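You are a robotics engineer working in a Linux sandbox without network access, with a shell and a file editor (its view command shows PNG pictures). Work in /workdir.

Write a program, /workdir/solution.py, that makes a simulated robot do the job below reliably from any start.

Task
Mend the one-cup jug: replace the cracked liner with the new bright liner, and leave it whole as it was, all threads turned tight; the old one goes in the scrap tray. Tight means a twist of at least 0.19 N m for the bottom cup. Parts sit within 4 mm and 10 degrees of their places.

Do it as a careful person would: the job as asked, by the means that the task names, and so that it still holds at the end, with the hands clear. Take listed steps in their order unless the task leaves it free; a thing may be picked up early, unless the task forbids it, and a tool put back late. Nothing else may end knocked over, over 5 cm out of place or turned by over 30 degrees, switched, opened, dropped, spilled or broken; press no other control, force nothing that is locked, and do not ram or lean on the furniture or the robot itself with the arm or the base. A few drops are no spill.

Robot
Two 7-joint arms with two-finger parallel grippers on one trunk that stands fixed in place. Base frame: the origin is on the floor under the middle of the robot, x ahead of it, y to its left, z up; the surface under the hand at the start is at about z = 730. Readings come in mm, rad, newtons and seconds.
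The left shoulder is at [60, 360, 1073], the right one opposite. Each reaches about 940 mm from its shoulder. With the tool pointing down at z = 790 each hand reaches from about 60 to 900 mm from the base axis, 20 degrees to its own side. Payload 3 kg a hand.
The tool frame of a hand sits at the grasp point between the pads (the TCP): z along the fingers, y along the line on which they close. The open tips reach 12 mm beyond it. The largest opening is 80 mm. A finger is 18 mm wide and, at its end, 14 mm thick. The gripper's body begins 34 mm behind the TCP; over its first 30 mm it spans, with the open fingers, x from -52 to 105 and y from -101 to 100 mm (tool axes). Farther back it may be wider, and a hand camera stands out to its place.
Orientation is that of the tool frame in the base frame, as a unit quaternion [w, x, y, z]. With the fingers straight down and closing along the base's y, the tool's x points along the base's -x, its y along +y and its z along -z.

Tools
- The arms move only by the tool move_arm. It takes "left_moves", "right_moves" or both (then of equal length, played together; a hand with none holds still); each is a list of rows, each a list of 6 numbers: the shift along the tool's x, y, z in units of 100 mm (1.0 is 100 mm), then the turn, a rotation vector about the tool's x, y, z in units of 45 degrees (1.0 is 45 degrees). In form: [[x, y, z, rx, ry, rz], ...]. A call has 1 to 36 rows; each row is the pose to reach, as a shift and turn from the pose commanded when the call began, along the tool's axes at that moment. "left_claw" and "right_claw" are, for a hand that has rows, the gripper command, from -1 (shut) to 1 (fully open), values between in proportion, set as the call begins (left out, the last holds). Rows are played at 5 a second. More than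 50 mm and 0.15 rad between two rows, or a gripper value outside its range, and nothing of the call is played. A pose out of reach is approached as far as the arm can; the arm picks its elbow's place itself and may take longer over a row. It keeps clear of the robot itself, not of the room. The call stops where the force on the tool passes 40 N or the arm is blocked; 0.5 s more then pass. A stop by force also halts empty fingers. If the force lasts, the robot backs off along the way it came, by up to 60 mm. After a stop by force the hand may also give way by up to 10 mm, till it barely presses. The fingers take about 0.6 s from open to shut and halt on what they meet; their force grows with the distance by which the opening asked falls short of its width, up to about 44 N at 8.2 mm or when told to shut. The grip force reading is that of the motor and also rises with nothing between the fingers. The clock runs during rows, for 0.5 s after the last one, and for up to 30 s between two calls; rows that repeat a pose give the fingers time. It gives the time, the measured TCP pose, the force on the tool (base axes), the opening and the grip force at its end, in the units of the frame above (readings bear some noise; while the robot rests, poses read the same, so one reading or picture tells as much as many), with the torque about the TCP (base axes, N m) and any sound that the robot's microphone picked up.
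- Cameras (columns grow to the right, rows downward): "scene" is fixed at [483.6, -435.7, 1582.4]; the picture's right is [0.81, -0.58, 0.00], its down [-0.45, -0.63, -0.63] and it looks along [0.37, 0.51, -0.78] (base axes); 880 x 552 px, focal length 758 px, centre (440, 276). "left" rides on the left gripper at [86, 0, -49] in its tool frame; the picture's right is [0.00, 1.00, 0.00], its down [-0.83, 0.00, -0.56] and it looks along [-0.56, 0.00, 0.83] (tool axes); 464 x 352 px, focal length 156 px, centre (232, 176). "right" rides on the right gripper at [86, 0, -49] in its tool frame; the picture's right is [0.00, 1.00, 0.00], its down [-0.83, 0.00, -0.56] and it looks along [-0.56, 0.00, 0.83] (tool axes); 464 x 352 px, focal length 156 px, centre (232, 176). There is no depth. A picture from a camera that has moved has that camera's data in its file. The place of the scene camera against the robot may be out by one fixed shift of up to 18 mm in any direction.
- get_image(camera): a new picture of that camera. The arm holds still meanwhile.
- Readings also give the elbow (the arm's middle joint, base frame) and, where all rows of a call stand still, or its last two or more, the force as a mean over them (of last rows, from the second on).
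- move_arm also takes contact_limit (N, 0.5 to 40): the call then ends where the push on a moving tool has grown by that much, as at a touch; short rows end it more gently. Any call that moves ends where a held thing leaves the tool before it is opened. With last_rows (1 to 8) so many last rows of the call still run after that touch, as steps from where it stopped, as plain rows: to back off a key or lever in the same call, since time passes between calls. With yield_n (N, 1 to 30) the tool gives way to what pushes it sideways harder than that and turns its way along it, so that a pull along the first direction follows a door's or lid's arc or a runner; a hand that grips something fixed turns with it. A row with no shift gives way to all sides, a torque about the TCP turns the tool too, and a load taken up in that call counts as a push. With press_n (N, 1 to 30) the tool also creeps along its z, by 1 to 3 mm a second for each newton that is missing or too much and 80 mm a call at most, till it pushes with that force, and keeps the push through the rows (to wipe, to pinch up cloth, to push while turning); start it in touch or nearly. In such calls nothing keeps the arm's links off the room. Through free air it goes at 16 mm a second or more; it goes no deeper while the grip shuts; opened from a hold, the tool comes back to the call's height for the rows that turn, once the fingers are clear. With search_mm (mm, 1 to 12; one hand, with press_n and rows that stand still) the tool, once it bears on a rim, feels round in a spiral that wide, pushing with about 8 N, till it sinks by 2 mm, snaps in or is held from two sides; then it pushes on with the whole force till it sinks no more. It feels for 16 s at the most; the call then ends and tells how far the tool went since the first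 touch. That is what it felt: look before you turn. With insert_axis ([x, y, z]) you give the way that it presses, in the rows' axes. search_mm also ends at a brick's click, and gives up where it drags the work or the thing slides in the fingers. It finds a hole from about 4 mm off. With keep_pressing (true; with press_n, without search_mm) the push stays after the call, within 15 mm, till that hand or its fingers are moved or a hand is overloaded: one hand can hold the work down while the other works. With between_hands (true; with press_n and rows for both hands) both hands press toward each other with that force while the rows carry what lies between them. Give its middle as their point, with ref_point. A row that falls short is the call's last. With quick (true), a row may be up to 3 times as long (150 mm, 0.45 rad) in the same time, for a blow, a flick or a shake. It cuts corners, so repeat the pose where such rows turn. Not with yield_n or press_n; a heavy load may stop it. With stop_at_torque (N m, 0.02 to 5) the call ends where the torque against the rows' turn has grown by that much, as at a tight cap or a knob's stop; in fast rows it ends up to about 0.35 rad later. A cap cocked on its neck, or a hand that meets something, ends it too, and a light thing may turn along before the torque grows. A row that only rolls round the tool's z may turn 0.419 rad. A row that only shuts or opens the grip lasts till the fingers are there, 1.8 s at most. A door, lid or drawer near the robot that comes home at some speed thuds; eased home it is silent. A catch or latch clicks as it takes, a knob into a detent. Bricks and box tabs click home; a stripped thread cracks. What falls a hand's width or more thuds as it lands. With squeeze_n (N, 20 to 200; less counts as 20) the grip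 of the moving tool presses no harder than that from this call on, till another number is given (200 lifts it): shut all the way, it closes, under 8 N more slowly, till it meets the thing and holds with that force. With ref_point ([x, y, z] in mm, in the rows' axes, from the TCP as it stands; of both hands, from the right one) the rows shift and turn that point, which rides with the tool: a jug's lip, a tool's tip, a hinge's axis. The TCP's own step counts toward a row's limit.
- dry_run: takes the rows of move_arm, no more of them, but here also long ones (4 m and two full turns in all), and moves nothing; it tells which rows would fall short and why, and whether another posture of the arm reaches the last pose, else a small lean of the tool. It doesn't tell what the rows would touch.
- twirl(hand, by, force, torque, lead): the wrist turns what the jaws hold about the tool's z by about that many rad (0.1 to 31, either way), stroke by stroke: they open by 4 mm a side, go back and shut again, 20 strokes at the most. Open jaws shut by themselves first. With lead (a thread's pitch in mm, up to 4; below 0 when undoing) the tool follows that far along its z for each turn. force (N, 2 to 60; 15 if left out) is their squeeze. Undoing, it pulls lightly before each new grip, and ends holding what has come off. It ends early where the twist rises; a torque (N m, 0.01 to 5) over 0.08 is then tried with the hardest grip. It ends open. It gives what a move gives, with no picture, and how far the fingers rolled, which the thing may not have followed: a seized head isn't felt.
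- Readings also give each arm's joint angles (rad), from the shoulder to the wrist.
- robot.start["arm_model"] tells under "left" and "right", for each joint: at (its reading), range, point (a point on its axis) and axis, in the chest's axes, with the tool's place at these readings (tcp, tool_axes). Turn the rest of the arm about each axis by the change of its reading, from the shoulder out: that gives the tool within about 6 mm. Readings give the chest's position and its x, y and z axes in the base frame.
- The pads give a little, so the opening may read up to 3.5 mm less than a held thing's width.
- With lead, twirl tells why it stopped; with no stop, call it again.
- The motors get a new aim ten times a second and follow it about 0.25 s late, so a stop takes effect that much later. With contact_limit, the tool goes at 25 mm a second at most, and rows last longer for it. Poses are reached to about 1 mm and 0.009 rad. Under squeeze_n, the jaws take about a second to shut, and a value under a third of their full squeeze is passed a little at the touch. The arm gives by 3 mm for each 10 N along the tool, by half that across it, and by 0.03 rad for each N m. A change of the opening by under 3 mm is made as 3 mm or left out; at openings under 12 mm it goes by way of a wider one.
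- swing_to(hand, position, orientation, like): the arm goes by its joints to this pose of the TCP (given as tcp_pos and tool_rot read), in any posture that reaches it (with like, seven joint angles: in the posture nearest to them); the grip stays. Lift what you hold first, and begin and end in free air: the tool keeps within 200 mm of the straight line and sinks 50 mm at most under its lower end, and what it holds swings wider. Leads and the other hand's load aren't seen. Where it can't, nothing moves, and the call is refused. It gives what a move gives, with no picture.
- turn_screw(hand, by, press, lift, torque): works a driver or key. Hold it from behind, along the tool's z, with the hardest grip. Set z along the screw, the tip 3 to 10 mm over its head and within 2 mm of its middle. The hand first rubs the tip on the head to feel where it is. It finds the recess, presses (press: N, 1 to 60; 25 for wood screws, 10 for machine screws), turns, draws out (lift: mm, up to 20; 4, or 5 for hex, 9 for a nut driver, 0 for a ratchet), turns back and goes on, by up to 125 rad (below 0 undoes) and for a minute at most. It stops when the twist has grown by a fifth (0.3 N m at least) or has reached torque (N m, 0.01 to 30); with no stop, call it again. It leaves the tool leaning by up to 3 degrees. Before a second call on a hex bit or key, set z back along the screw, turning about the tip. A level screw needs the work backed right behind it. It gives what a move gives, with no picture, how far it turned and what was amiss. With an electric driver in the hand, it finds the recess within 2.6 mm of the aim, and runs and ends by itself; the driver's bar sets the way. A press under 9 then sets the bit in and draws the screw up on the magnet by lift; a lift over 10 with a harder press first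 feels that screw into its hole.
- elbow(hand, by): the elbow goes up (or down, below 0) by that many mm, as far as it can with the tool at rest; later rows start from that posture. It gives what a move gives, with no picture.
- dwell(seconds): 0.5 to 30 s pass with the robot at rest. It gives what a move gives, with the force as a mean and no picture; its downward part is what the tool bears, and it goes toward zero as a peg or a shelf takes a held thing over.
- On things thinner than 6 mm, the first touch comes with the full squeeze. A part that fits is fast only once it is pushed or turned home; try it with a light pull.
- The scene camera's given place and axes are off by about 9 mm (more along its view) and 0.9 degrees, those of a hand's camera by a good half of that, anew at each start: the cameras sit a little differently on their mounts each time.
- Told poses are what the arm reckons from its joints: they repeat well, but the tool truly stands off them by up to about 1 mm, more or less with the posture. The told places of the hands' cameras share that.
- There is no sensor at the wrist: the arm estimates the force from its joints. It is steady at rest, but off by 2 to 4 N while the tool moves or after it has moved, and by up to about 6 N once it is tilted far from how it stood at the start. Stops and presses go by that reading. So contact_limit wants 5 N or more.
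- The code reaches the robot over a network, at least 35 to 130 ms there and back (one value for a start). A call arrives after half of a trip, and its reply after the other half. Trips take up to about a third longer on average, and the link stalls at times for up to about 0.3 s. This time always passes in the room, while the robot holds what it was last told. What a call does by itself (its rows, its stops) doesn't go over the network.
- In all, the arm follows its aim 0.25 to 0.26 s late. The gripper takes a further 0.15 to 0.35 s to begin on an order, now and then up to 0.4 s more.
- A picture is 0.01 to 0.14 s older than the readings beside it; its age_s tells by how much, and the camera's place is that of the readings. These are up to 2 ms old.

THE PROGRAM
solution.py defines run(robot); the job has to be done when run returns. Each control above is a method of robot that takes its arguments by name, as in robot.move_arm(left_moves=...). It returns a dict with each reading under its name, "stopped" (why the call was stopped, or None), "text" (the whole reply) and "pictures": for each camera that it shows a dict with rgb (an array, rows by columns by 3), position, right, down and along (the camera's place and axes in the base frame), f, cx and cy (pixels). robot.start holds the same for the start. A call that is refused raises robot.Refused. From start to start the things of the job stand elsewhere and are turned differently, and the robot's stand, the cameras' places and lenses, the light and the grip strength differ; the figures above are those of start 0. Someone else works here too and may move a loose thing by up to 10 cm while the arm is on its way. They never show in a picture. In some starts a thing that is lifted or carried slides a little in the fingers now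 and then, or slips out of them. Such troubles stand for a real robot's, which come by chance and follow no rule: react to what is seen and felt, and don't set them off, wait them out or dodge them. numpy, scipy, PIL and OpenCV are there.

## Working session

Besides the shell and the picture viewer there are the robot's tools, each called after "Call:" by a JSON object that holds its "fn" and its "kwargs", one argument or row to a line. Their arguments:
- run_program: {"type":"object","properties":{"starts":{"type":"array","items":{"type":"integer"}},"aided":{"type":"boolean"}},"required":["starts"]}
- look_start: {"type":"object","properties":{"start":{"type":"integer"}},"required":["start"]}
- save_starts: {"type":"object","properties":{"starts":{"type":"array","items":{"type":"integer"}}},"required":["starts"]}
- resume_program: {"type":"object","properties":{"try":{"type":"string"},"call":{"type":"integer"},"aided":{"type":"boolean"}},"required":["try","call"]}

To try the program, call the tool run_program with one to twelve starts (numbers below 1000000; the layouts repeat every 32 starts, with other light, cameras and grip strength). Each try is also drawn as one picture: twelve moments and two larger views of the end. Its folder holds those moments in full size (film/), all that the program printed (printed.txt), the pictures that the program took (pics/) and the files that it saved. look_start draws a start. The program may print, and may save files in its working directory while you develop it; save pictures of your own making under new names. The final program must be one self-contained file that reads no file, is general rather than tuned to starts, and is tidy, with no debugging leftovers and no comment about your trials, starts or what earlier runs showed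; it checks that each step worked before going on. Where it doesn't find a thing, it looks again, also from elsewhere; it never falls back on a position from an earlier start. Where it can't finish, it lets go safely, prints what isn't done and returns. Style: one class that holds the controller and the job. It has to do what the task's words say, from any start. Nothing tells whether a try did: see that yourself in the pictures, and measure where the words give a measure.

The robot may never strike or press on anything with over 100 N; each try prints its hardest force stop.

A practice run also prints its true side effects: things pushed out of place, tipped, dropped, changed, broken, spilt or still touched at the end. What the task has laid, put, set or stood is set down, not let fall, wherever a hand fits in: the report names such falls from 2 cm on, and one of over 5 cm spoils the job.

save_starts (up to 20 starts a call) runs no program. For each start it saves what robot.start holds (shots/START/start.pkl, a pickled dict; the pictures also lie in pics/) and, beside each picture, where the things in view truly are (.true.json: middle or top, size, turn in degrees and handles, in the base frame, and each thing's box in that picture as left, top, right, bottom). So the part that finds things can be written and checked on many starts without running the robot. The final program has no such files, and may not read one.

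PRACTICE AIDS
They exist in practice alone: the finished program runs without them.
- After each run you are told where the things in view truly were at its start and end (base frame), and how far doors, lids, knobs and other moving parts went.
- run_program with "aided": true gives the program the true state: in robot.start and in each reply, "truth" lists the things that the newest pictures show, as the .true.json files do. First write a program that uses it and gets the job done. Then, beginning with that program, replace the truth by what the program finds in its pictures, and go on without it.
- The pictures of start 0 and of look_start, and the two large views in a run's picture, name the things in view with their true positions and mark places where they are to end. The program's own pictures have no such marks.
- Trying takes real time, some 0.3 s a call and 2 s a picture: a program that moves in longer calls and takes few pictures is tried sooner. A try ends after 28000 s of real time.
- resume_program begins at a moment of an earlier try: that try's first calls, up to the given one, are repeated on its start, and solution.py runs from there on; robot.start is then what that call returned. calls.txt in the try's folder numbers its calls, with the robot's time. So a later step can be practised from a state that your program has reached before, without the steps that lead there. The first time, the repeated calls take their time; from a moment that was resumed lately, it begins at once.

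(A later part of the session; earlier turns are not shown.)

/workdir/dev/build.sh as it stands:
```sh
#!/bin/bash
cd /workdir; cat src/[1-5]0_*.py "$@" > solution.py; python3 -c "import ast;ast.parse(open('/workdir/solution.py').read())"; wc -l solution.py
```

```bash
cd /workdir; cat src/20_control.py src/30_vision.py
```

```text
    # ---------------------------------------------------------------- moving

    def pose(self, hand):
        w, x, y, z = self.state[hand + "_tool_rot"]
        return np.array(self.state[hand + "_tcp_pos"], float), Rotation.from_quat([x, y, z, w]).as_matrix()

    def play(self, hand, rows, **options):
        """Plays rows and tells whether they were stopped. A load that is gone is a setback."""
        self.state = self.robot.move_arm(**{hand + "_moves": np.asarray(rows, float).tolist()}, **options)
        stopped = self.state["stopped"] or ""
        if hand in self.load:
            name = self.load[hand][0]
            if "left the tool" in stopped or self.state[hand + "_width"] < PART[name].least:
                self.unload(hand)
                self.tumbled[name] = []
                raise Setback(f"the {name} slipped out of the fingers")
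        return bool(stopped)

    def unload(self, hand):
        position, rot = self.pose(hand)
        name, offset, turned = self.load.pop(hand)
        self.things[name] = position + rot @ offset, rot @ turned

    def jaws(self, hand, opening, **options):
        self.play(hand, np.zeros((3, 6)), **{hand + "_claw": min(opening / 40 - 1, 1)}, **options)

    def grip(self, hand, name, squeeze=None):
        """Shuts the fingers and tells whether it is the part that they hold; if not, they open again."""
        part = PART[name]
        self.jaws(hand, 0, squeeze_n=squeeze or part.squeeze)
        if part.least < self.state[hand + "_width"] < part.width + 1.2:
            return True
        self.jaws(hand, part.width + 20)
        return False

    @staticmethod
    def angles(hand, rot):
        """A tool's turn as a swing from pointing down (x, y) and a yaw within the wrist's range (z)."""
        swing = unit(np.cross(-Z, rot[:, 2])) * np.degrees(np.arccos(np.clip(-rot[2, 2], -1, 1)))
        yaw = heading(-turn(swing, -1) @ rot[:, 0])
        return at(swing, MIDDLE_YAW[hand] + wrap(yaw - MIDDLE_YAW[hand]))

    def path(self, hand, position, rot, step):
        start, first = self.pose(hand)
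        begin = self.angles(hand, first)
        change = self.angles(hand, rot) - begin
        count = int(max(norm(position - start) / step, (norm(change[:2]) + abs(change[2])) / 7.5)) + 1
        shares = np.arange(1, count + 1)[:, None] / count
        return [(place, turn(at(angles, 0), 1) @ tool(angles[2]))
                for place, angles in zip(start + shares * (position - start), begin + shares * change)]

    def rows(self, hand, poses):
        start, first = self.pose(hand)
        return [[*((position - start) @ first / 100).tolist(),
                 *(Rotation.from_matrix(first.T @ rot).as_rotvec() / (np.pi / 4)).tolist()] for position, rot in poses]

    def move(self, hand, position, rot=None, opening=None):
        """Goes straight to a pose through free air."""
        rot = self.pose(hand)[1] if rot is None else rot
        poses = self.path(hand, position, rot, 20 if hand in self.load else 35)
        claw = {} if opening is None else {hand + "_claw": min(opening / 40 - 1, 1)}
        for k in range(0, len(poses), 22):
            rows = self.rows(hand, poses[k:k + 22])
            if self.play(hand, rows + rows[-1:], **claw):
                raise Setback(f"the {hand} hand was stopped on its way")
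        if norm(self.pose(hand)[0] - position) > 8:
            raise Setback(f"the {hand} hand fell short")

    def feel(self, hand, position, rot, step=2.5):
        """Goes to a pose or to a touch, and tells how far above the pose the hand has ended."""
        step = max(step, norm(position - self.pose(hand)[0]) / 34)
        rows = self.rows(hand, self.path(hand, position, rot, step))
        self.play(hand, rows + rows[-1:], contact_limit=7)
        return self.pose(hand)[0][2] - position[2]

    def lower(self, hand, position, rot, allowance, step=2.5):
        """Like feel, but tries once more after an early touch, as the force reading drifts on the move."""
        if self.feel(hand, position, rot, step) > allowance:
            self.move(hand, self.pose(hand)[0] + 4 * Z, rot)
            self.feel(hand, position, rot, step)
        return self.pose(hand)[0][2] - position[2]

    def roll(self, degrees, step=20, lead=0, **options):
        """Rolls the left hand clockwise about its own axis, sinking by lead for each turn."""
        angles = np.linspace(0, degrees, int(abs(degrees) / step) + 2)[1:]
        return self.play("left", [[0, 0, lead * angle / 36000, 0, 0, angle / 45] for angle in angles], **options)

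    def cruising_height(self, hand, rot):
        """The height at which the hand and its load pass over everything while they turn to rot."""
        points = self.hand_points(80)
        if hand in self.load:
            points = np.vstack([points, self.load_points(hand)])
        hang = max(-(points @ turned[2]).min() for _, turned in self.path(hand, self.pose(hand)[0], rot, 20))
        tops = [self.points(name)[:, 2].max() for name in self.things if name not in self.tumbled]
        return max([875, *tops]) + 22 + hang

    def cruise(self, hand, position, rot, opening=None):
        """Goes up, across and down to a pose."""
        start, height = self.pose(hand)[0], self.cruising_height(hand, rot)
        if start[2] < height - 5:
            self.move(hand, at(start, height))
        self.move(hand, at(position, max(height, position[2])), rot, opening)
        if position[2] < height - 1:
            self.move(hand, position, rot)

    def twisted(self, hand):
        """Whether the arm's shoulder has wound itself up, as it does in the course of many moves."""
        return abs(self.state[hand + "_joint angles"][0]) > 1.4

    def withdraw(self, hand):
        """Takes an empty hand home and untwists its arm."""
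        if hand not in self.load and norm(self.pose(hand)[0] - HOME[hand]) > 20:
            self.cruise(hand, HOME[hand], tool())
            if self.twisted(hand):
                self.state = self.robot.swing_to(hand=hand, position=HOME[hand].tolist(), orientation=[0, 0, 1, 0],
                                                 like=EASY_POSTURE)

    def travel(self, hand, position, rot, opening=None):
        """Cruises to a pose, with the other hand out of the way."""
        self.withdraw(OTHER[hand])
        if self.twisted(hand):
            self.withdraw(hand)
        self.cruise(hand, position, rot, opening)

    # ---------------------------------------------------------------- seeing

    def look(self, hand):
        """A picture balanced so that the grey table reads 1, with its camera's data."""
        picture = self.robot.get_image(camera=hand)["pictures"][hand]
        rgb = np.asarray(picture["rgb"], np.float32)
        upper = rgb[:220].reshape(-1, 3)
        grey = upper[np.ptp(upper, axis=1) <= 0.08 * upper.sum(axis=1)]
        level = np.percentile(grey if len(grey) > 500 else upper, 60, axis=0).astype(np.float32)
        return {"hand": hand, "rgb": rgb / np.maximum(level, 1), "position": np.array(picture["position"], float),
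                "axes": np.array([picture["right"], picture["down"], picture["along"]], float),
                "f": picture["f"], "middle": np.array([picture["cx"], picture["cy"]]) - 0.5}

    @staticmethod
    def coloured(name, rgb):
        """Which of these pixels have the thing's colour."""
        total = rgb.sum(axis=-1) + 0.03
        light, red, yellow = total / 3, (rgb[..., 0] - rgb[..., 1]) / total, (rgb[..., 1] - rgb[..., 2]) / total
        tint = np.hypot(red, yellow)
        return {
            "cup": (light < 0.45) & (tint * light < 0.04),
            "pad": (yellow > 0.15) & (red < 0.11) & (light > 0.25),
            "cap": (red > 0.22) & (light > 0.2),
            "tray": (red > 0.24) & (light > 0.15),
            "ring": (red < -0.09) & (yellow < -0.06) & (light > 0.2),
            "old liner": (abs(red - 0.065) < 0.055) & (abs(yellow - 0.04) < 0.033) & (red + yellow > 0.04) & (light > 0.3),
            "table": (light > 0.55) & (light < 1.4) & (tint < 0.035),
        }[name]

    def camera(self, view):
        """Place and axes of a view's camera, corrected for how it sits on its mount."""
        mount = self.mount[view["hand"]]
        return view["position"] + mount[:3] @ view["axes"], Rotation.from_rotvec(mount[3:]).as_matrix() @ view["axes"]

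    def project(self, view, points):
        position, axes = self.camera(view)
        local = (points - position) @ axes.T
        return view["f"] * local[..., :2] / np.maximum(local[..., 2:], 5) + view["middle"]

    @staticmethod
    def sample(view, pixels):
        """Colours at a table of pixel places; those outside the picture are not numbers."""
        return cv2.remap(view["rgb"], pixels.astype(np.float32), None, cv2.INTER_LINEAR, borderValue=(np.nan,) * 3)

    def colours(self, view, points):
        return self.sample(view, self.project(view, points)[None])[0]

    def edges(self, view, name, centre, rot, reach):
        """Pairs points of the expected outline with the edge of the thing's colour, within reach pixels across it.

        Gives the points (in the thing's axes), the outline's normals and the edges' places along those normals.
        """
        pixels = self.project(view, centre + SHAPE[name] @ rot.T)
        loop = ConvexHull(pixels, qhull_options="QJ").vertices
        loop = np.append(loop, loop[0])
        sides = np.diff(pixels[loop], axis=0)
        run = np.append(0, np.cumsum(norm(sides, axis=1)))
        stations = (np.arange(OUTLINE) + 0.5) / OUTLINE * run[-1]
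        points = np.column_stack([np.interp(stations, run, column) for column in SHAPE[name][loop].T])
        normals = sides[np.searchsorted(run, stations) - 1][:, ::-1] * [1, -1]
        normals /= norm(normals, axis=1, keepdims=True)
        expected = self.project(view, centre + points @ rot.T)
        offsets = np.arange(-reach - 3, reach + 3.1, 0.5)
        rgb = self.sample(view, expected[:, None] + offsets[:, None] * normals[:, None])
        inside = np.cumsum(self.coloured(name, rgb), axis=1)
        k = np.arange(6, len(offsets) - 6)
        step = (2 * inside[:, k] - inside[:, k - 5] - inside[:, k + 5]) / 5
        peak = np.argmax(step - 0.1 * np.abs(offsets[k]) / reach, axis=1)
        rows = np.arange(OUTLINE)
        across = rgb[rows[:, None], k[peak, None] + np.arange(-4, 6)]
        contrast = across[:, 0] - across[:, -1]
        share = np.einsum("nkc,nc->nk", across - across[:, -1:], contrast) / (np.sum(contrast ** 2, 1)[:, None] + 1e-6)
        shift = offsets[k[peak] - 4] + 0.5 * (share.clip(0, 1).sum(axis=1) - 0.5)
        found = (step[rows, peak] >= 0.7) & np.isfinite(shift)
        return points[found], normals[found], (np.sum(expected * normals, axis=1) + shift)[found]

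    def fit(self, name, views, centre, rot, shift=(10, 10, 0), spin=(0, 0, 0), tune=False):
        """Lays the thing's outline on the views. Gives the share of outline that agrees, its middle and its turn.

        It may shift and spin by about so much along the base's axes; tune also adjusts the camera's mount.
        """
        hand = views[0]["hand"]
        scale, mount = np.r_[shift, spin, [5.0 * tune] * 3, [0.01 * tune] * 3], self.mount[hand]
        guess = np.zeros(np.count_nonzero(scale))

        def apply(guess):
            change = scale.copy()
            change[scale > 0] *= guess
            self.mount[hand] = mount + change[6:]
            return centre + change[:3], turn(change[3:6], 1) @ rot

        def misses(guess, pairs):
            middle, turned = apply(guess)
            return np.concatenate([np.sum(self.project(view, middle + points @ turned.T) * normals, axis=1) - places
                                   for view, (points, normals, places) in zip(views, pairs)])

        for reach in (14, 10, 5, 3, 3):
            pairs = [self.edges(view, name, *apply(guess), reach) for view in views]
            guess = least_squares(lambda g: np.r_[misses(g, pairs), 0.5 * g], guess, f_scale=0.2 * reach, xtol=1e-3,
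                                  loss="soft_l1" if reach > 3 else "cauchy", ftol=1e-3, max_nfev=12).x
        blur = 3 if name == "old liner" else 1.5  # its edge mirrors what is round it
        return np.exp(-(misses(guess, pairs) / blur) ** 2).sum() / (OUTLINE * len(views)), *apply(guess)

    def sight_lines(self, view, name):
        """For each patch of the thing's colour: the direction to it, and its radius as seen from 1 mm away."""
        position, axes = self.camera(view)
        mask = self.coloured(name, cv2.GaussianBlur(view["rgb"], (3, 3), 0)).astype(np.uint8)
        mask = cv2.morphologyEx(mask, cv2.MORPH_CLOSE, np.ones((3, 3)))
        if name != "old liner":
            cv2.drawContours(mask, cv2.findContours(mask, cv2.RETR_EXTERNAL, cv2.CHAIN_APPROX_NONE)[0], -1, 1, -1)
        size = int(np.ptp(SHAPE[name], axis=0).min() / 10) * 2 + 1
        mask = cv2.morphologyEx(mask, cv2.MORPH_OPEN, cv2.getStructuringElement(cv2.MORPH_ELLIPSE, (size, size)))
        _, _, stats, middles = cv2.connectedComponentsWithStats(mask)
        for area, pixel in zip(stats[1:, cv2.CC_STAT_AREA], middles[1:]):
            local = unit(np.append((pixel - view["middle"]) / view["f"], 1))
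            yield local @ axes, np.sqrt(area / np.pi * local[2] ** 3) / view["f"]

    def likeness(self, name, views, centre, rot):
        """A quick measure of a pose: how much of the thing's colour is within its outline and not round it."""
        shares = []
        for view in views:
            pixels, middle = self.project(view, centre + SHAPE[name] @ rot.T), self.project(view, centre)
            rim = cv2.convexHull(pixels.astype(np.float32))[:, 0] - middle
            shares.append(self.coloured(name, self.sample(view, middle + np.multiply.outer((0.75, 1.3), rim))).mean(1))
        return np.mean(shares, axis=0) @ [1, -1]

    def level(self, name, centre, rot):
        """The height of a thing's middle if it rests on the jug, in the tray or on the table."""
        if self.jug is None:
            return CUP_TIGHT
        if rot is UPRIGHT and apart(centre, self.jug) < 15:
            return PART[name].seat
        in_tray = name != "tray" and self.outside(self.footprint(self.points("tray")), centre) < 0
        return (TRAY_FLOOR if in_tray else TABLE) - (SHAPE[name] @ rot[2]).min()

    def guesses(self, name, views):
        """For each patch of the thing's colour and each way that it may rest: likeness, middle and turn."""
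        origin, sizes = self.camera(views[-1])[0], np.sort(np.ptp(SHAPE[name], axis=0)) / 2
        rots, raised = [UPRIGHT], np.zeros(1)
        if name == "tray":
            rots = [turn(Z, yaw) for yaw in range(0, 180, 20)]
        elif name in self.tumbled:
            rots += [turn(Z, yaw) @ turn(Y, 90) for yaw in range(0, 360, 20)] + [turn(Y, 180)] * (name == "cup")
            raised = np.arange(0, 165, 8)
        for (ray, span), rot in itertools.product(self.sight_lines(views[-1], name), rots):
            ranges = (self.level(name, np.zeros(3), rot) + raised - origin[2]) / ray[2]
            fitting = (ranges < 600) & (ranges * span > 0.6 * sizes[0]) & (ranges * span < 1.5 * sizes[1:].mean())
            if fitting.any():
                yield best((self.likeness(name, views, centre, rot), centre, rot)
                           for centre in origin + np.outer(ranges[fitting], ray))

    def flatten(self, views, centre, span, step):
        """A level square of points, whether each is within the work place, and the views laid onto it."""
        steps = np.arange(-span, span + 1, step)
        plane = centre + grid(steps, steps, [0]).reshape(len(steps), -1, 3)
        distance = norm((plane - self.jug)[..., :2], axis=-1)
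        allowed = (plane[..., 0] < self.jug[0] + SHELF_BEHIND - 15) & (distance > 60) & (distance < WORK_RADIUS)
        return plane, allowed, [np.nan_to_num(self.sample(view, self.project(view, plane)), nan=1) for view in views]

    def dome(self, views, around, span, height=851):
        """Finds the standing mirror liner by the rim of its top, which all views have to show in one place."""
        plane, allowed, pictures = self.flatten(views, at(around, height), span + 25, 1)
        spokes, scores = np.add.outer(np.arange(-25, 26), 1j * np.arange(-25, 26)), []
        rim = np.exp(-2j * np.angle(spokes)) * np.clip(3.25 - abs(abs(spokes) - 21.75), 0, 1)
        for rgb in pictures:
            slope = np.tensordot([1, 1j], np.gradient(cv2.GaussianBlur(rgb.mean(axis=2), (0, 0), 1)), 1)
            scores.append(fftconvolve(slope ** 2 / (abs(slope) ** 2 + 0.001), rim / abs(rim).sum(), "same").real)
        allowed &= cv2.blur(np.float32(self.coloured("cup", pictures[-1])), (31, 31)) < 0.8
        score = scores[-1] * (cv2.dilate(scores[0], np.ones((11, 11))) > 0.3) * allowed
        peak = plane[score >= 0.95 * score.max()]
        return score.max(), at(np.median(peak, axis=0), TABLE - LINER[:, 2].min()), UPRIGHT

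    def gleam(self, views, around):
        """Finds the mirror liner on its side, as a bright shape on the table with a narrow neck."""
        plane, allowed, pictures = self.flatten(views, at(around, TABLE + 23.5), 300, 2)
        lights = [rgb.min(axis=2).clip(0.7, None) for rgb in pictures]
        contrast = np.mean([np.clip((light - cv2.GaussianBlur(light, (0, 0), 6)) / 0.15, -1, 1) for light in lights], 0)
        spokes, results = np.add.outer(np.arange(-80, 81, 2), 1j * np.arange(-80, 81, 2)), []
        for yaw in range(0, 360, 5):
            local = -spokes * np.exp(-1j * np.radians(yaw))
            shape = np.clip((np.interp(local.real, *GLEAM.T, left=-9, right=-9) - abs(local.imag)) / 3 + 0.5, 0, 1)
            shape -= cv2.GaussianBlur(shape, (0, 0), 3)
            score = fftconvolve(contrast, 1.2 * shape / abs(shape).sum(), "same") * allowed
            results.append((score.max(), plane.reshape(-1, 3)[score.argmax()], turn(Z, yaw) @ turn(Y, 90)))
        return best(results)

    def jug_filled(self, view):
        """Whether a liner hides the far inside of the ring."""
        wall = at(self.jug + 24 * unit(at(self.jug - view["position"], 0)), PART["ring"].seat) + circle(2)
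        return self.coloured("ring", self.colours(view, wall)).mean() < 0.3

    def identify(self, name, views):
        """The thing's pose that agrees best with the views, with the measure of that agreement."""
        if name == "new liner":
            standing = self.dome(views, views[-1]["position"], 260)
            return best([standing, self.gleam(views, views[-1]["position"])]) if name in self.tumbled else standing
        results, unsure = [(0, np.zeros(3), UPRIGHT)], 0 if self.mount[views[0]["hand"]].any() else 8
        for likeness, centre, rot in sorted(self.guesses(name, views), key=lambda guess: -guess[0])[:6]:
            level, spin = self.level(name, centre, rot), 20 * (name == "tray" or abs(rot[2, 2]) < 0.9)
            if likeness > 0.2 and abs(centre[2] - level) < 18:
                results.append(self.fit(name, views, at(centre, level), rot, (10, 10, unsure), (0, 0, spin)))
            if likeness > 0.2 and name in self.tumbled:
                agreement, centre, rot = self.fit(name, views, centre, rot, (10, 10, 10), (15, 15, 15))
                if (centre + SHAPE[name] @ rot.T)[:, 2].min() > TABLE - 5:
                    results.append((agreement - 0.2, centre, rot))  # to lean on something is the less likely way
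        return best(result for result in results
                    if not result[0] or self.jug is None or apart(result[1], self.jug) < WORK_RADIUS)

    def stereo(self, hand, spot):
        """Two views of a spot from side by side, as nearly above it as the arm can reach."""
        position = self.within(hand, at(spot + 36 * X, LOOK_FROM))
        aside = self.within(hand, position + np.copysign(80, SHOULDER[hand][1] - position[1]) * Y)
        self.travel(hand, aside, tool(), None if hand in self.load else 80)
        first = self.look(hand)
        self.move(hand, position, tool())
        return [first, self.look(hand)]

    def locate(self, name, near=None):
        """Finds a thing: where it was last or is likely to be, and failing that all over the table."""
        near = self.things[name][0] if near is None else near
        elsewhere = sorted(grid((380, 540, 700), range(-400, 561, 160), [0]), key=lambda spot: apart(spot, near))
        for spot in [near] + elsewhere:
            for _ in range(3):
                views = self.stereo("right" if name == "tray" or spot[1] < -130 else "left", spot)
                agreement, centre, rot = self.identify(name, views)
                if agreement < 0.4:
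                    if name in self.things and name != "tray":
                        self.tumbled[name] = []
                    break
                if apart(centre, spot) < 100:
                    self.things[name] = centre, rot
                    if name in self.tumbled:
                        self.tumbled[name] = views
                    return
                spot = centre
        raise GiveUp(f"the {name} is nowhere to be seen")

    def orbit(self, hand, centre):
        """Views of a thing from all round."""
        views = []
        for share in (-1, 0, 1, 2):
            self.travel(hand, at(self.within(hand, centre), 955 if share else LOOK_FROM), tool(share * MIDDLE_YAW[hand]))
            views.append(self.look(hand))
        return views

    def calibrate(self, hand, name, height):
        """Finds how the hand's camera sits, and the exact place of a level thing whose height is known."""
        centre, rot = self.things.pop(name)
        self.mount[hand] = np.zeros(6)
        self.things[name] = at(centre, height), turn(Z, heading(rot[:, 0]))
        agreement, *pose = self.fit(name, self.orbit(hand, centre), *self.things.pop(name),
                                    spin=(0, 0, 20 * (name == "tray")), tune=True)
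        if agreement < 0.55:
            self.mount[hand] = np.zeros(6)
            raise Setback(f"the views of the {name} do not agree")
        self.things[name] = tuple(pose)

    def confirm(self, hand, name, least=0.4):
        """Looks at a thing from close by, corrects its place and tells whether that was about right."""
        view, (centre, rot) = self.look(hand), self.things[name]
        if "liner" in name and self.on_jug(name):
            result = self.jug_filled(view), centre, rot
        elif name == "new liner" and rot[2, 2] > 0.97:
            result = self.dome([view], centre, 14, height=855)
        elif name in self.tumbled:
            result = self.identify(name, self.tumbled[name] + [view])
        else:
            result = self.fit(name, [view], centre, rot, spin=(0, 0, 20 * (name == "tray")))
        agreement, seen, turned = result
        if agreement < least:
            raise Setback(f"the {name} is not where it was")
        if name in self.tumbled and name in ("pad", "cap"):
            turned = self.closed_end(view, name, seen, turned)
        self.things[name] = seen, turned
        return apart(seen, centre) < 6 and turned[:, 2] @ rot[:, 2] > 0.97

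    def closed_end(self, view, name, centre, rot):
        """The part's turn with the right end closed, going by whether the face in view has a dark bore."""
        if rot[:, 2] @ (self.camera(view)[0] - centre) < 0:
            rot = rot @ turn(Y, 180)
        face, radius = centre + rot[:, 2] * SHAPE[name][:, 2].max(), PART[name].width / 2
        middle, rim = (self.colours(view, face + circle(share * radius) @ rot.T).mean(axis=1) for share in (0.2, 0.7))
        return rot @ turn(Y, 180) if middle.mean() < 0.85 * np.median(rim) else rot

    def gauge(self, hand):
        """Looks how far the load has slid down in the fingers, and gives the view."""
        view, (position, rot), (name, offset, turned) = self.look(hand), self.pose(hand), self.load[hand]
        if name in ("cup", "pad", "cap") and (rot @ turned)[2, 2] > 0.97:
            agreement, centre, _ = self.fit(name, [view], position + rot @ offset, rot @ turned, (0, 0, 5))
            if agreement > 0.3:
                self.load[hand] = name, (centre - position) @ rot, turned
        return view
```

```bash
cd /workdir; cat src/40_plan.py src/50_job.py
```

```text
    # ---------------------------------------------------------------- planning

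    def points(self, name):
        centre, rot = self.things[name]
        return centre + SHAPE[name] @ rot.T

    def load_points(self, hand):
        name, offset, turned = self.load[hand]
        return offset + SHAPE[name] @ turned.T

    @staticmethod
    def hand_points(opening):
        finger = FINGER + min(opening, 80) / 2 * Y
        return np.vstack([finger, finger * [1, -1, 1], PALM])

    @staticmethod
    def footprint(points):
        return ConvexHull(points[:, :2], qhull_options="QJ").equations

    @staticmethod
    def outside(footprint, points):
        """How far points are outside a footprint; below zero within it."""
        return (points[..., :2] @ footprint[:, :2].T + footprint[:, 2]).max(axis=-1)

    def obstacles(self, *without):
        """What stands on the table: footprint, top, and how far in from the footprint's edge it is solid."""
        solids = [(points + self.jug, np.inf) for points in STAND]
        solids += [(self.points(name) + RING_BERTH * Z * (name == "ring"), 3 if name == "tray" else np.inf)
                   for name in self.things if name not in without]
        solids.append((self.points("tray") * [1, 1, 0] + TRAY_FLOOR * Z, np.inf))
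        return [(self.footprint(points), points[:, 2].max(), wall) for points, wall in solids]

    def headroom(self, points, obstacles, gap=4):
        """How far these points have to rise to be clear of the table, the shelf and the obstacles."""
        behind = points[:, 0] - self.jug[0] - SHELF_BEHIND + gap + 2
        tops = np.where(behind > 0, SHELF_TOP + LEAFLET_SLOPE * behind, TABLE)
        for footprint, top, wall in obstacles:
            distance = self.outside(footprint, points)
            tops = np.where((distance < gap) & (distance > -wall - gap), np.maximum(tops, top), tops)
        return max((tops - points[:, 2]).max() + 0.5, 0)

    @staticmethod
    def within(hand, point):
        """The nearest place to a point over which the hand can point straight down."""
        return point + max(apart(point, SHOULDER[hand]) - 783, 0) * unit(at(SHOULDER[hand] - point, 0))

    def reaches(self, hand, position, rot):
        """Whether the wrist has room to turn and the arm is long enough, at this pose and high above it."""
        wrists = np.array([position, at(position, 1020)]) - 210 * rot[:, 2] - SHOULDER[hand]
        stretch = np.hypot(wrists @ rot[:, 2], norm(wrists @ rot[:, :2], axis=1) - 88)
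        return stretch.max() < 714 and abs(self.angles(hand, rot)[2] - MIDDLE_YAW[hand]) < 126

    def first_possible(self, hand, poses):
        """The first of these poses that the arm can come down to, if any."""
        for position, rot in itertools.islice(poses, 30):
            above = at(position, max(self.cruising_height(hand, rot), position[2]))
            rows = self.rows(hand, self.path(hand, above, rot, 60)[::-2][::-1] + [(position, rot)])
            if "fall short" not in self.robot.dry_run(**{hand + "_moves": rows})["text"]:
                return position, rot
        return None

    @staticmethod
    def next_tilt(name, axis):
        """How a part is to be set down: upright, but on its side if it is upside down or ready for the tray."""
        return 90 if axis[2] < -0.7 or name == "old liner" and axis[2] < 0.7 else 0

    @staticmethod
    def lean_for(axis, tilt):
        """The handier of the two leans at which an axis, given in the tool's frame, has this tilt."""
        angle = np.degrees(np.arctan2(axis[0], -axis[2]))
        return min(wrap(angle + np.array([-tilt, tilt])), key=lambda lean: abs(lean - 13))

    def plan_grip(self, hand, name, without=None):
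        """The plainest clear pose in which to take a part so that it can be set down as it should be."""
        part, (centre, rot), obstacles = PART[name], self.things[name], self.obstacles(name, without)
        axis, options = rot[:, 2], []
        fingers = np.vstack([self.hand_points(part.width + gap) for gap in (0, 20)])
        tilt, lying = self.next_tilt(name, axis), abs(axis[2]) < 0.985
        point = centre + part.along * (Z * (axis[2] < -0.7) if tilt else axis)
        yaws = heading(axis) + np.array([0, 180]) if lying else range(0, 360, 15)
        rolls = (-20, -10, 0, 10, 20) if lying else [0]
        slides = [slide for slide in range(-90, 46, 15) if abs((point - centre) @ axis + slide) < 50]
        for yaw, lean, roll, slide in itertools.product(yaws, range(-32, 61, 4), rolls,
                                                        slides if lying and "liner" in name else [0]):
            grip = turn(axis, roll) @ tool(yaw, lean)
            depth = max(part.depth, ((point + slide * axis - self.points(name)) @ grip[:, 2]).max() - 31)
            position = point + slide * axis - depth * grip[:, 2]
            if self.reaches(hand, position, grip):
                rise = self.headroom(position + fingers @ grip.T, obstacles)
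                awkward = max(abs(self.lean_for(axis @ grip, tilt) - 13) - 41, 0)
                if depth - part.depth + rise <= part.slack:
                    cost = 40 * awkward + 10 * (rise + abs(roll) + abs(slide)) + 6 * abs(lean) + abs(wrap(yaw))
                    options.append((cost, position + rise * Z, grip))
        return self.first_possible(hand, (option[1:] for option in sorted(options, key=lambda option: option[0])))

    def resting(self, hand, spot, rot, opening, obstacles):
        """Where the tool is when its load rests on a spot, and how much higher the obstacles hold it."""
        body = self.load_points(hand) @ rot.T
        position = spot - at(rot @ self.load[hand][1], body[:, 2].min())
        return position, self.headroom(position + np.vstack([body, self.hand_points(opening) @ rot.T]), obstacles)

    def plan_parking(self, hand, near, tilt, covered):
        """The nearest pose in which the load can be set down on the table, well away from other things."""
        name, _, turned = self.load[hand]
        opening, obstacles, ideal = PART[name].width + 20, self.obstacles(), self.lean_for(turned[:, 2], tilt)
        lean = next((lean for lean in np.arange(ideal, 13, 2 * np.sign(13 - ideal) or 1)
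                     if self.resting(hand, at(near, TABLE), tool(0, lean), opening, [])[1] < 5), 13)
        room = 40 + np.ptp(self.load_points(hand) @ tool(0, lean).T, axis=0)[:2].max() / 2
        spots = self.jug + grid(range(-300, -60, 15), range(-330, 331, 15), [TABLE])
        free = self.outside(self.footprint(self.points("tray")), spots) > room + 60
        for footprint, _, _ in obstacles:
            free &= self.outside(footprint, spots) > room
        options = sorted(((spot, yaw) for spot in spots[free] for yaw in range(0, 360, 30)
                          if all(apart(spot, place) > 40 for place in covered)),
                         key=lambda option: apart(option[0], near) + 1.5 * abs(wrap(option[1])))
        poses = ((*self.resting(hand, spot, tool(yaw, lean), opening + 16, obstacles), tool(yaw, lean))
                 for spot, yaw in options)
        return self.first_possible(hand, ((position + rise * Z, rot) for position, rise, rot in poses
                                          if rise < 5 and self.reaches(hand, position, rot)))

    def plan_scrapping(self, hand):
        """The pose in which the liner comes closest to the tray's floor; the hand rolls to keep off the shelf."""
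        (centre, turned), obstacles, options = self.things["tray"], self.obstacles(), []
        for flip, skew, roll, across in itertools.product((0, 180), (-10, 0, 10), range(-35, 36, 5), range(-16, 17, 4)):
            rot = tool(heading(turned[:, 0]) + flip + skew, self.lean_for(self.load[hand][2][:, 2], 90), roll)
            spot = at(centre + across * turned[:, 1], TRAY_FLOOR)
            position, rise = self.resting(hand, spot, rot, PART["old liner"].width + 8, obstacles)
            if rise < 40 and self.reaches(hand, position, rot):
                options.append((8 * rise + abs(roll) + abs(across) + abs(skew), position + rise * Z, rot))
        return self.first_possible(hand, (option[1:] for option in sorted(options, key=lambda option: option[0])))

    def plan_seating(self, hand, aim):
        """The pose in which the load is on its seat, or as near it as the fingers can follow."""
        name, offset, turned = self.load[hand]
        fingers, obstacles, poses = self.hand_points(PART[name].width + 14), self.obstacles(), []
        for yaw in sorted(range(-180, 180, 15), key=abs):
            rot = tool(yaw, self.lean_for(turned[:, 2], 0))
            position = at(aim, PART[name].seat) - rot @ offset
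            rise = self.headroom(position + fingers @ rot.T, obstacles)
            if rise < 15 and self.reaches(hand, position, rot):
                poses.append((position + rise * Z, rot))
        return self.first_possible(hand, poses)

    # ---------------------------------------------------------------- handling

    def make_room(self, name):
        """Sets farther away a loose part that keeps the hands from this one."""
        centre = self.things[name][0]
        for other in sorted(PART.keys() & self.things.keys() - {name}, key=lambda one: apart(self.things[one][0], centre)):
            if not self.on_jug(other) and any(self.plan_grip(hand, name, other) for hand in OTHER):
                near = centre + 200 * unit(at(self.things[other][0] - centre, 0))
                return self.park(*self.pick(other, insist=False), near)
        raise Setback(f"no hand can get at the {name}")

    def pick(self, name, hand="left", insist=True):
        """Takes a part with this hand, or with the other if this one cannot. Gives the hand and the tilt to aim for."""
        part = PART[name]
        for _ in range(5):
            plans = ((one, self.plan_grip(one, name)) for one in (hand, OTHER[hand]))
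            taker, plan = next((option for option in plans if option[1]), (None, None))
            if not plan and insist:
                self.make_room(name)
                continue
            if not plan:
                break
            (position, rot), expected, top = plan, self.things[name][0], self.points(name)[:, 2].max()
            hover = max(top + 38 - 100 * min(rot[2, 0], 0), position[2] + 26)  # higher where the lean lowers the camera
            self.travel(taker, at(position, hover), rot, part.width + 20)
            if self.confirm(taker, name):
                return self.take(taker, name, position + self.things[name][0] - expected, rot)
        raise Setback(f"the {name} cannot be taken")

    def take(self, hand, name, position, rot):
        centre, turned = self.things[name]
        self.move(hand, at(position, self.points(name)[:, 2].max() + 26), rot)
        if self.lower(hand, position, rot, 2.5, step=5) > 2.5:
            raise Setback(f"something is in the way to the {name}")
        if not self.grip(hand, name):
            self.move(hand, position + 1.5 * Z, rot)
            if not self.grip(hand, name):
                raise Setback(f"the fingers did not close on the {name}")
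        del self.things[name]
        self.tumbled.pop(name, None)
        self.load[hand] = name, (centre - self.pose(hand)[0]) @ rot * [1, 0, 1], rot.T @ turned
        return hand, self.next_tilt(name, turned[:, 2])

    def release(self, hand, opening):
        """Opens the fingers and lifts them off the part."""
        name = self.load[hand][0]
        self.unload(hand)
        self.jaws(hand, opening)
        if name == "cup":  # its shoulder can catch on a pad, and comes free as the pad slides past
            self.feel(hand, at(self.pose(hand)[0], self.points(name)[:, 2].max() - 32), self.pose(hand)[1])
        self.move(hand, at(self.pose(hand)[0], self.points(name)[:, 2].max() + 38))

    def set_down(self, hand, position, rot, opening):
        self.move(hand, position + 20 * Z, rot)
        if self.lower(hand, position - 4 * Z, rot, 7) > 20:
            raise Setback(f"the {self.load[hand][0]} met something on its way down")
        self.release(hand, opening)

    def park(self, hand, tilt=0, near=None):
        """Sets the load down on bare table in front of the stand."""
        name, covered = self.load[hand][0], []
        near = self.jug + [-150, PART[name].aside, 0] if near is None else near
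        for _ in range(8):
            plan = self.plan_parking(hand, near, tilt, covered)
            if not plan:
                break
            position, rot = plan
            self.travel(hand, at(position, self.cruising_height(hand, rot)), rot)
            spot, held = at(position + rot @ self.load[hand][1], TABLE), rot @ self.load[hand][1]
            view, radius = self.gauge(hand), PART[name].width / 2 + 15
            bare = self.coloured("table", self.colours(view, spot + lathe((0, radius), (0, radius / 2)))).mean()
            if bare < 0.85 and rot[2, 2] < -0.9:  # a hand that leans far hides the spot
                covered.append(spot)
                continue
            self.set_down(hand, position + at((0, 0), (held - rot @ self.load[hand][1])[2]), rot, PART[name].width + 20)
            centre, turned = self.things[name]
            if turned[2, 2] > 0.995:
                self.things[name] = at(centre, TABLE - SHAPE[name][:, 2].min()), UPRIGHT
            else:
                self.tumbled[name] = []
                self.locate(name)
            return
        raise Setback(f"there is no room to set the {name} down")

    def hand_over(self):
        """Passes the liner that hangs from the left hand to the right hand, which takes it by the middle."""
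        name, offset, turned = self.load["left"]
        rot, side = tool(0, self.lean_for(turned[:, 2], 0)), turn(X, 90) @ tool(90)
        middle = at(BETWEEN_ARMS, 990)
        self.travel("left", middle - rot @ offset, rot)
        self.move("right", middle - 140 * Y, side, opening=80)
        try:
            self.move("right", middle, side)
            self.play("left", np.zeros((1, 6)))
            if not self.grip("right", name):
                raise Setback("the right hand did not get the liner")
        except Setback:
            self.move("right", middle - 140 * Y, side)
            raise
        del self.load["left"]
        self.load["right"] = name, np.zeros(3), side.T @ rot @ turned
        self.jaws("left", 70)
        self.move("left", self.pose("left")[0] + 50 * Z)
        self.withdraw("left")

    def seat(self, hand):
        """Lowers the load onto its seat, feeling round for the way in where it bears on an edge."""
        name = self.load[hand][0]
        aim = self.things[PART[name].over][0] if PART[name].over else self.jug
        plan = self.plan_seating(hand, aim)
        if plan:
            self.travel(hand, at(plan[0], self.cruising_height(hand, plan[1])), plan[1])
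            self.gauge(hand)
            plan = self.plan_seating(hand, aim)
        if not plan:
            raise Setback(f"the {name} cannot be brought over the jug as it is held")
        position, rot = plan
        # The liner and the cup go into or over the loose ring first, and then draw it to the jug's axis.
        centred = position + at(self.jug - aim, 0)
        stages = {"new liner": [(position + 25 * Z, 3), (centred, 3)],
                  "cup": [(position + 8 * Z, 3), (centred - 3 * Z, 8)],
                  "ring": [(position - Z, 22)]}.get(name, [(position - 3 * Z, 7.5)])
        for target, allowance in stages:
            self.feel(hand, at(target, self.pose(hand)[0][2]), rot)
            for offset in np.vstack([np.zeros((2, 3)), circle(1.3, 6), circle(2.6, 8)]):
                if offset.any():
                    self.move(hand, at(target + offset, self.pose(hand)[0][2]), rot)
                if self.feel(hand, target + offset, rot) < allowance:
                    break
                self.move(hand, self.pose(hand)[0] + 5 * Z, rot)
            else:
                raise Setback(f"the {name} does not go onto its seat")
        self.release(hand, PART[name].width + 14)
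        self.things[name] = at(self.things[name][0], PART[name].seat), UPRIGHT

    def stroke(self, degrees, step=20, squeeze=30, **options):
        """Turns the cup along its thread, from a new grip. Tells how many degrees the wrist got."""
        def wrist():
            return np.degrees(self.state["left_joint angles"][6] - middle)

        middle = np.mean(self.robot.start["arm_model"]["left"]["range"][6])
        self.roll(wrist() - np.sign(degrees) * 138)
        height = self.things["cup"][0][2]
        self.move("left", at(self.jug, height + PART["cup"].along), tool(self.angles("left", self.pose("left")[1])[2]))
        if not self.grip("left", "cup", squeeze):
            raise Setback("the fingers did not close on the cup")
        begin = wrist()
        try:
            self.roll(degrees, step, PITCH, **options)
        finally:
            self.jaws("left", 80)
        turned = begin - wrist()
        self.things["cup"] = at(self.jug, np.clip(height - PITCH * turned / 360, CUP_TIGHT, PART["cup"].seat)), UPRIGHT
        return turned

    def cup_height(self):
        """The height of the cup's middle on the jug, as seen from two sides."""
        views = []
        for yaw in (self.angles("left", self.pose("left")[1])[2], MIDDLE_YAW["left"]):
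            self.move("left", at(self.jug, 965), tool(yaw))
            views.append(self.look("left"))
        agreement, centre, _ = self.fit("cup", views, at(self.jug, 888), UPRIGHT, (3, 3, 6))
        if agreement < 0.45 or apart(centre, self.jug) > 4:
            raise Setback("the cup does not sit on the jug")
        self.things["cup"] = at(self.jug, np.clip(centre[2], CUP_TIGHT, PART["cup"].seat)), UPRIGHT
        return centre[2]

    # ---------------------------------------------------------------- the job

    def on_jug(self, name):
        centre = self.things[name][0]
        return apart(centre, self.jug) < 40 and centre[2] > PART[name].seat - 15

    def find_jug(self):
        self.locate("cup", near=BETWEEN_ARMS + [220, 120, 0])
        self.calibrate("left", "cup", CUP_TIGHT)
        self.jug = at(self.things["cup"][0], 0)
        for name in ("pad", "cap", "ring", "old liner"):
            self.things[name] = at(self.jug, PART[name].seat), UPRIGHT

    def find_tray(self):
        self.locate("tray", near=self.jug + [-60, -220, 0])
        self.calibrate("right", "tray", TABLE - SHAPE["tray"][:, 2].min())

    def find_liner(self):
        self.locate("new liner", near=self.jug + [-80, 140, 0])

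    def unscrew(self):
        self.travel("left", at(self.jug, 965), tool(), 80)
        for strokes in (5, 2):
            for _ in range(strokes):
                self.stroke(-258)
            if self.cup_height() > PART["cup"].seat - 2:
                self.things["cup"] = at(self.jug, PART["cup"].seat), UPRIGHT
                return
        raise Setback("the cup does not come loose")

    def take_off(self, name):
        if not self.on_jug(name):
            return
        hand, tilt = self.pick(name)
        if name == "cup":
            position = self.pose(hand)[0]
            self.move(hand, position + 50 * Z)
            if self.coloured("ring", self.colours(self.look(hand), self.points("ring"))).mean() < 0.1:
                self.move(hand, position)
                self.release(hand, 80)
                self.unscrew()
                raise Setback("the jug came along with the cup")
        self.park(hand, tilt)

    def scrap(self):
        name = "old liner"
        for _ in range(4):
            hand, tilt = self.pick(name, "left" if self.things[name][1][2, 2] > 0.7 else "right")
            if hand == "left" and tilt == 0:
                self.hand_over()
            if "right" in self.load and (hand == "left" or tilt):
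                break
            self.park(hand, tilt, BETWEEN_ARMS)
        else:
            raise Setback("the old liner cannot be brought to the tray")
        for _ in range(4):
            plan = self.plan_scrapping("right")
            if not plan:
                raise Setback("the hand does not fit into the tray")
            self.travel("right", at(plan[0], self.cruising_height("right", plan[1])), plan[1])
            expected = self.things["tray"][0]
            try:
                if self.confirm("right", "tray", least=0.2) and apart(self.things["tray"][0], expected) < 3:
                    break
            except Setback:
                self.locate("tray")
        self.set_down("right", *plan, PART[name].width + 8)
        self.tumbled[name] = []
        self.locate(name)
        if self.outside(self.footprint(self.points("tray")), self.points(name)).max() > 3:
            raise Setback("the old liner is not in the tray")
        del self.things[name], self.tumbled[name]

    def refit(self, name):
        """Brings a part to its seat; one that has fallen over is stood up first."""
        if name == "new liner" and not self.on_jug(name):
            self.locate(name)
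        for _ in range(7):
            hand, tilt = self.pick(name)
            upright = (self.pose(hand)[1] @ self.load[hand][2])[2, 2] > 0.97
            if hand == "left" and upright:
                return self.seat(hand)
            self.park(hand, tilt, None if hand == "left" else BETWEEN_ARMS)
        raise Setback(f"the {name} cannot be stood up")

    def seated(self, name):
        """Looks whether a part is on its seat."""
        self.things[name] = at(self.jug, PART[name].seat), UPRIGHT
        self.tumbled.pop(name, None)
        view_from = at(self.jug, max(self.points(name)[:, 2].max(), 884) + 38)
        if norm(self.pose("left")[0] - view_from) < 40:
            self.move("left", view_from, tool(), 80)
        else:
            self.travel("left", view_from, tool(), 80)
        with contextlib.suppress(Setback):
            if self.confirm("left", name, least=0.35) and apart(self.things[name][0], self.jug) < 4.5:
                return True
        self.tumbled[name] = []
        return False

    def assemble(self):
        """Puts the parts back in their order; each has to be seen on its seat before the next one comes."""
        while True:
            if self.fitted and not self.seated(ASSEMBLY[self.fitted - 1]):
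                self.fitted -= 1
                raise Setback(f"the {ASSEMBLY[self.fitted]} is not on its seat")
            if self.fitted == len(ASSEMBLY):
                return
            name = ASSEMBLY[self.fitted]
            if name != "ring" or name in self.tumbled:
                self.refit(name)
            self.fitted += 1

    def tighten(self):
        """Runs the cup down its thread, then turns on slowly until it holds the twist."""
        self.travel("left", at(self.jug, 965), tool(), 80)
        for _ in range(8):
            if (self.stroke(276, 11, 20, stop_at_torque=0.8 * TIGHT_TWIST) < 230
                    and any(self.stroke(60, 2, 20, stop_at_torque=TIGHT_TWIST) < 8 for _ in range(2))):
                break
        else:
            raise Setback("the cup does not come tight")
        # The jug has turned with the cup until its handle met the stand; this turns it back.
        if self.grip("left", "cup"):
            self.roll(-28, 5)
        self.jaws("left", 80)
        if self.cup_height() > CUP_TIGHT + 2:
            self.unscrew()
            raise Setback("the cup is cocked on its thread")

    def recover(self):
        """Sets down what the hands hold and looks where the loose things are now."""
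        for hand in list(self.load):
            name, _, turned = self.load[hand]
            self.park(hand, self.next_tilt(name, self.pose(hand)[1] @ turned[:, 2]))
        for name in sorted(self.things, key=lambda name: name not in self.tumbled):
            if "liner" in name and name in self.tumbled and self.on_jug(name) and self.seated(name):
                continue
            if name in self.tumbled or name == "tray" or self.jug is not None and not self.on_jug(name):
                self.locate(name)

    def attempt(self, step, *arguments):
        for again in itertools.count():
            try:
                if again:
                    self.recover()
                return step(*arguments)
            except (Setback, self.robot.Refused) as trouble:
                self.setbacks += 1
                if self.setbacks > 12:
                    raise GiveUp(trouble) from trouble
                print(f"Setback: {trouble}.")

    def leave(self):
        """Sets down whatever is still held and takes both hands clear."""
        for hand in OTHER:
            try:
                if hand in self.load:
                    self.park(hand)
                self.withdraw(hand)
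            except (Setback, GiveUp, self.robot.Refused) as trouble:
                print(f"The {hand} hand is not clear: {trouble}.")

    def mend(self):
        steps = [("find the jug", self.find_jug), ("find the tray", self.find_tray),
                 ("unscrew the cup", self.unscrew), ("find the new liner", self.find_liner),
                 *((f"take off the {name}", self.take_off, name) for name in ("cup", "pad", "cap")),
                 ("lay the old liner in the tray", self.scrap), ("put the jug together", self.assemble),
                 ("tighten the cup", self.tighten)]
        try:
            while steps:
                self.attempt(*steps[0][1:])
                del steps[0]
            print("The jug is mended.")
        except GiveUp as trouble:
            print(f"Stopped: {trouble}. Not done: {', '.join(step[0] for step in steps)}.")
        self.leave()


def run(robot):
    JugMender(robot).mend()
```

```bash
cd /workdir; dev/build.sh; awk 'length>120{print FILENAME": "FNR": "length}' solution.py; cat dev/spy.py; cat dev/drop.py; cat dev/dl.sh dev/lg.sh
```

```text
1044 solution.py
solution.py: 286: 123
solution.py: 502: 121
solution.py: 702: 123


# ======== development wrapper ========
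import pickle, traceback
np.set_printoptions(precision=1, suppress=True, linewidth=200)
TN = {"cup": "bottom cup", "pad": "pressure pad", "cap": "tip cap", "ring": "centring ring", "old liner": "cracked liner", "new liner": "bright liner", "tray": "scrap tray"}
class Proxy:
    def __init__(s, robot):
        s.r = robot; s.start = robot.start; s.Refused = robot.Refused; s.truth = {}; s.seen = set(); s.n = 0; s.note(robot.start)
    def note(s, r):
        for t in r.get("truth") or []: s.truth[t["name"]] = t
        return r
    def move_arm(s, **k): s.n += 1; return s.r.move_arm(**k)
    def swing_to(s, **k): s.n += 1; print('swing', k['hand']); return s.r.swing_to(**k)
    def dry_run(s, **k): s.n += 1; return s.r.dry_run(**k)
    def get_image(s, **k):
        s.n += 1; r = s.note(s.r.get_image(**k)); s.seen = {t["name"] for t in r.get("truth") or []}; s.last = r; return r
class Spy(JugMender):
    def __init__(s, robot):
        super().__init__(Proxy(robot)); s.db = []; s.f = open("log.txt", "w"); s.stack = []; s.setbacks = 7
    def say(s, *a):
        print(f"{s.state['t']:6.1f} #{s.robot.n:3d} {s.state['left_joint angles'][0]:4.1f} {s.state['right_joint angles'][0]:4.1f}", "  " * len(s.stack), *a, file=s.f, flush=True)
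    def err(s, name, centre, rot=None):
        t = s.robot.truth.get(TN[name])
        return "" if not t else f"err {np.array(centre) - t['centre']} truetilt {t['tilt']}" + ("" if TN[name] in s.robot.seen else " (stale)")
    def look(s, hand):
        v = super().look(hand); v["id"] = len(s.db)
        s.db.append(dict(tag="/".join(s.stack), hand=hand, pic=s.robot.last["pictures"][hand], truth={k: dict(t) for k, t in s.robot.truth.items()}, seen=s.robot.seen, pose=s.pose(hand),
                         mount=s.mount[hand].copy(), things=dict(s.things), load=dict(s.load), jug=s.jug))
        return v
    def fit(s, name, views, centre, rot, *a, **k):
        q, c, r = super().fit(name, views, centre, rot, *a, **k)
        if "identify" not in s.stack[-1]: s.say(f"fit {name} {[v['id'] for v in views]} q {q:.2f} {c} moved {c - centre}", s.err(name, c), s.mount[views[0]['hand']][:3] if k.get("tune") else "")
        return q, c, r
    def play(s, hand, rows, **o):
        try: return super().play(hand, rows, **o)
        finally:
            if s.state["stopped"] or "heard" in s.state: s.say("stop", hand, s.state[hand + "_tcp_pos"], (s.state["stopped"] or "")[:90], s.state.get("heard"), s.state[hand + "_ft_force"])
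def traced(name):
    f = getattr(JugMender, name)
    def g(s, *a, **k):
        tag = " ".join([name] + [x for x in a if isinstance(x, str)])
        quiet = name in QUIET
        if not quiet: s.say(">", tag)
        s.stack.append(tag)
        try: r = f(s, *a, **k)
        except Exception as e:
            s.stack.pop(); s.say("!", tag, repr(e)); raise
        s.stack.pop()
        if name == "identify": s.say(tag, [v["id"] for v in a[1]], f"q {r[0]:.2f}", r[1], "axis", r[2][:, 2], s.err(a[0], r[1]))
        elif name.startswith("plan"): s.say(tag, r and (r[0], s.angles(a[0], r[1])))
        elif name == "grip": s.say(tag, s.state[a[0] + "_tcp_pos"], "w", s.state[a[0] + "_width"])
        elif name == "feel": s.say(tag, s.state[a[0] + "_tcp_pos"], "above %.1f" % r)
        elif name == "stroke": s.say(tag, a[0], r, s.state["left_tcp_pos"], "q7", s.state["left_joint angles"][6])
        elif quiet: s.say(tag, r)
        return r
    setattr(Spy, name, g)
QUIET = "identify plan_grip plan_parking plan_scrapping plan_seating grip feel stroke confirm cup_height seated".split()
for n in QUIET + "make_room locate calibrate gauge pick park set_down hand_over seat find_jug find_tray find_liner unscrew take_off scrap refit assemble tighten recover leave".split(): traced(n)
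def run(robot):
    s = Spy(robot)
    try: s.mend()
    except Exception: print(traceback.format_exc()[-700:]); traceback.print_exc(file=s.f)
    finally:
        t = s.robot.truth
        if "one-cup jug" in t and "bottom cup" in t: print("rel yaw", t["bottom cup"]["yaw"] - t["one-cup jug"]["yaw"])
        s.f.close(); pickle.dump(s.db, open("db.pkl", "wb"))
# test harness: lets go of chosen parts in mid-carry
import os
_move = Spy.move
def dropping(s, hand, position, rot=None, opening=None):
    if not hasattr(s, "drops"):
        seed = int(abs(s.robot.start["left_tcp_pos"][0] * 10)) + SALT; s.rng = np.random.default_rng(seed); s.setbacks = SETBACKS
        s.drops = list(PLANS[nth() % len(PLANS)]); print("plan", s.drops)
    if hand in s.load:
        p = s.pose(hand)[0]; key = (s.load[hand][0], s.stack[0].split()[0], hand, "up" if position[2] - p[2] > 15 and apart(p, position) < 5 else "over" if apart(p, position) > 60 else "")
        if key in s.drops:
            s.drops.remove(key); _move(s, hand, p + s.rng.uniform(0.6 if key[3] == "up" else 0.1, 1.0) * (position - p))
            s.say("DROP", key, s.pose(hand)[0])
            for claw in (1, -1): s.state = s.robot.move_arm(**{hand + "_moves": [[0] * 6] * 3, hand + "_claw": claw})
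            s.play(hand, np.zeros((1, 6)))
    return _move(s, hand, position, rot, opening)
Spy.move = dropping
def nth():
    for k in range(999):
        try: os.mkdir(f"/workdir/dev/ctr/{k}"); return k
        except FileExistsError: pass
        except OSError: return int(np.random.randint(999))
SALT, SETBACKS = 0, 5
L, R, A, T = "left", "right", "assemble", "take_off"
PLANS = [[("new liner", A, L, "over")], [("old liner", "scrap", R, "over")], [("cup", A, L, "over")], [("cap", A, L, "over")], [("new liner", A, L, "over")],
         [("old liner", "scrap", L, "up"), ("cap", A, L, "up")], [("cup", T, L, "up"), ("pad", A, L, "up")], [("pad", T, L, "up"), ("cup", A, L, "up")], [("cap", T, L, "up"), ("new liner", A, L, "up")],
         [("pad", T, L, "over")], [("cap", T, L, "over")], [("new liner", A, L, "over")]]
#!/bin/bash
# dl.sh run count [pattern] : log after the drop
n=$(grep -n "${3:-DROP}" /workdir/runs/$1/log.txt | head -1 | cut -d: -f1)
/workdir/dev/lg.sh $1 $n 99999 | grep -v "> locate\|> recover\|> assemble\|> scrap\|> refit\|> seat \|! assemble\|! refit\|! scrap\|! take_off" | sed 's/^\([0-9]*\): *[0-9.]* \(# *[0-9]*\) *-\?[0-9.]* *-\?[0-9.]*/\1 \2/' | head -$2
#!/bin/bash
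# lg.sh run from to
grep -n "" /workdir/runs/$1/log.txt | grep -v "> gauge\|> set_down\|> park" | sed 's/stopped in row/row/; s/([a-z]* hand): //; s/the force on the tool changed by as much as was asked; the c*/touch/; s/the torque grew by the amount asked; the commanded pose is n*/torque/; s/InterruptedError//; s/array//g; s/  */ /g; s/ None//; s/truetilt/tt/' | awk -F: -v a=${2:-1} -v b=${3:-99999} '$1>=a && $1<=b' | cut -c1-${W:-170}
```

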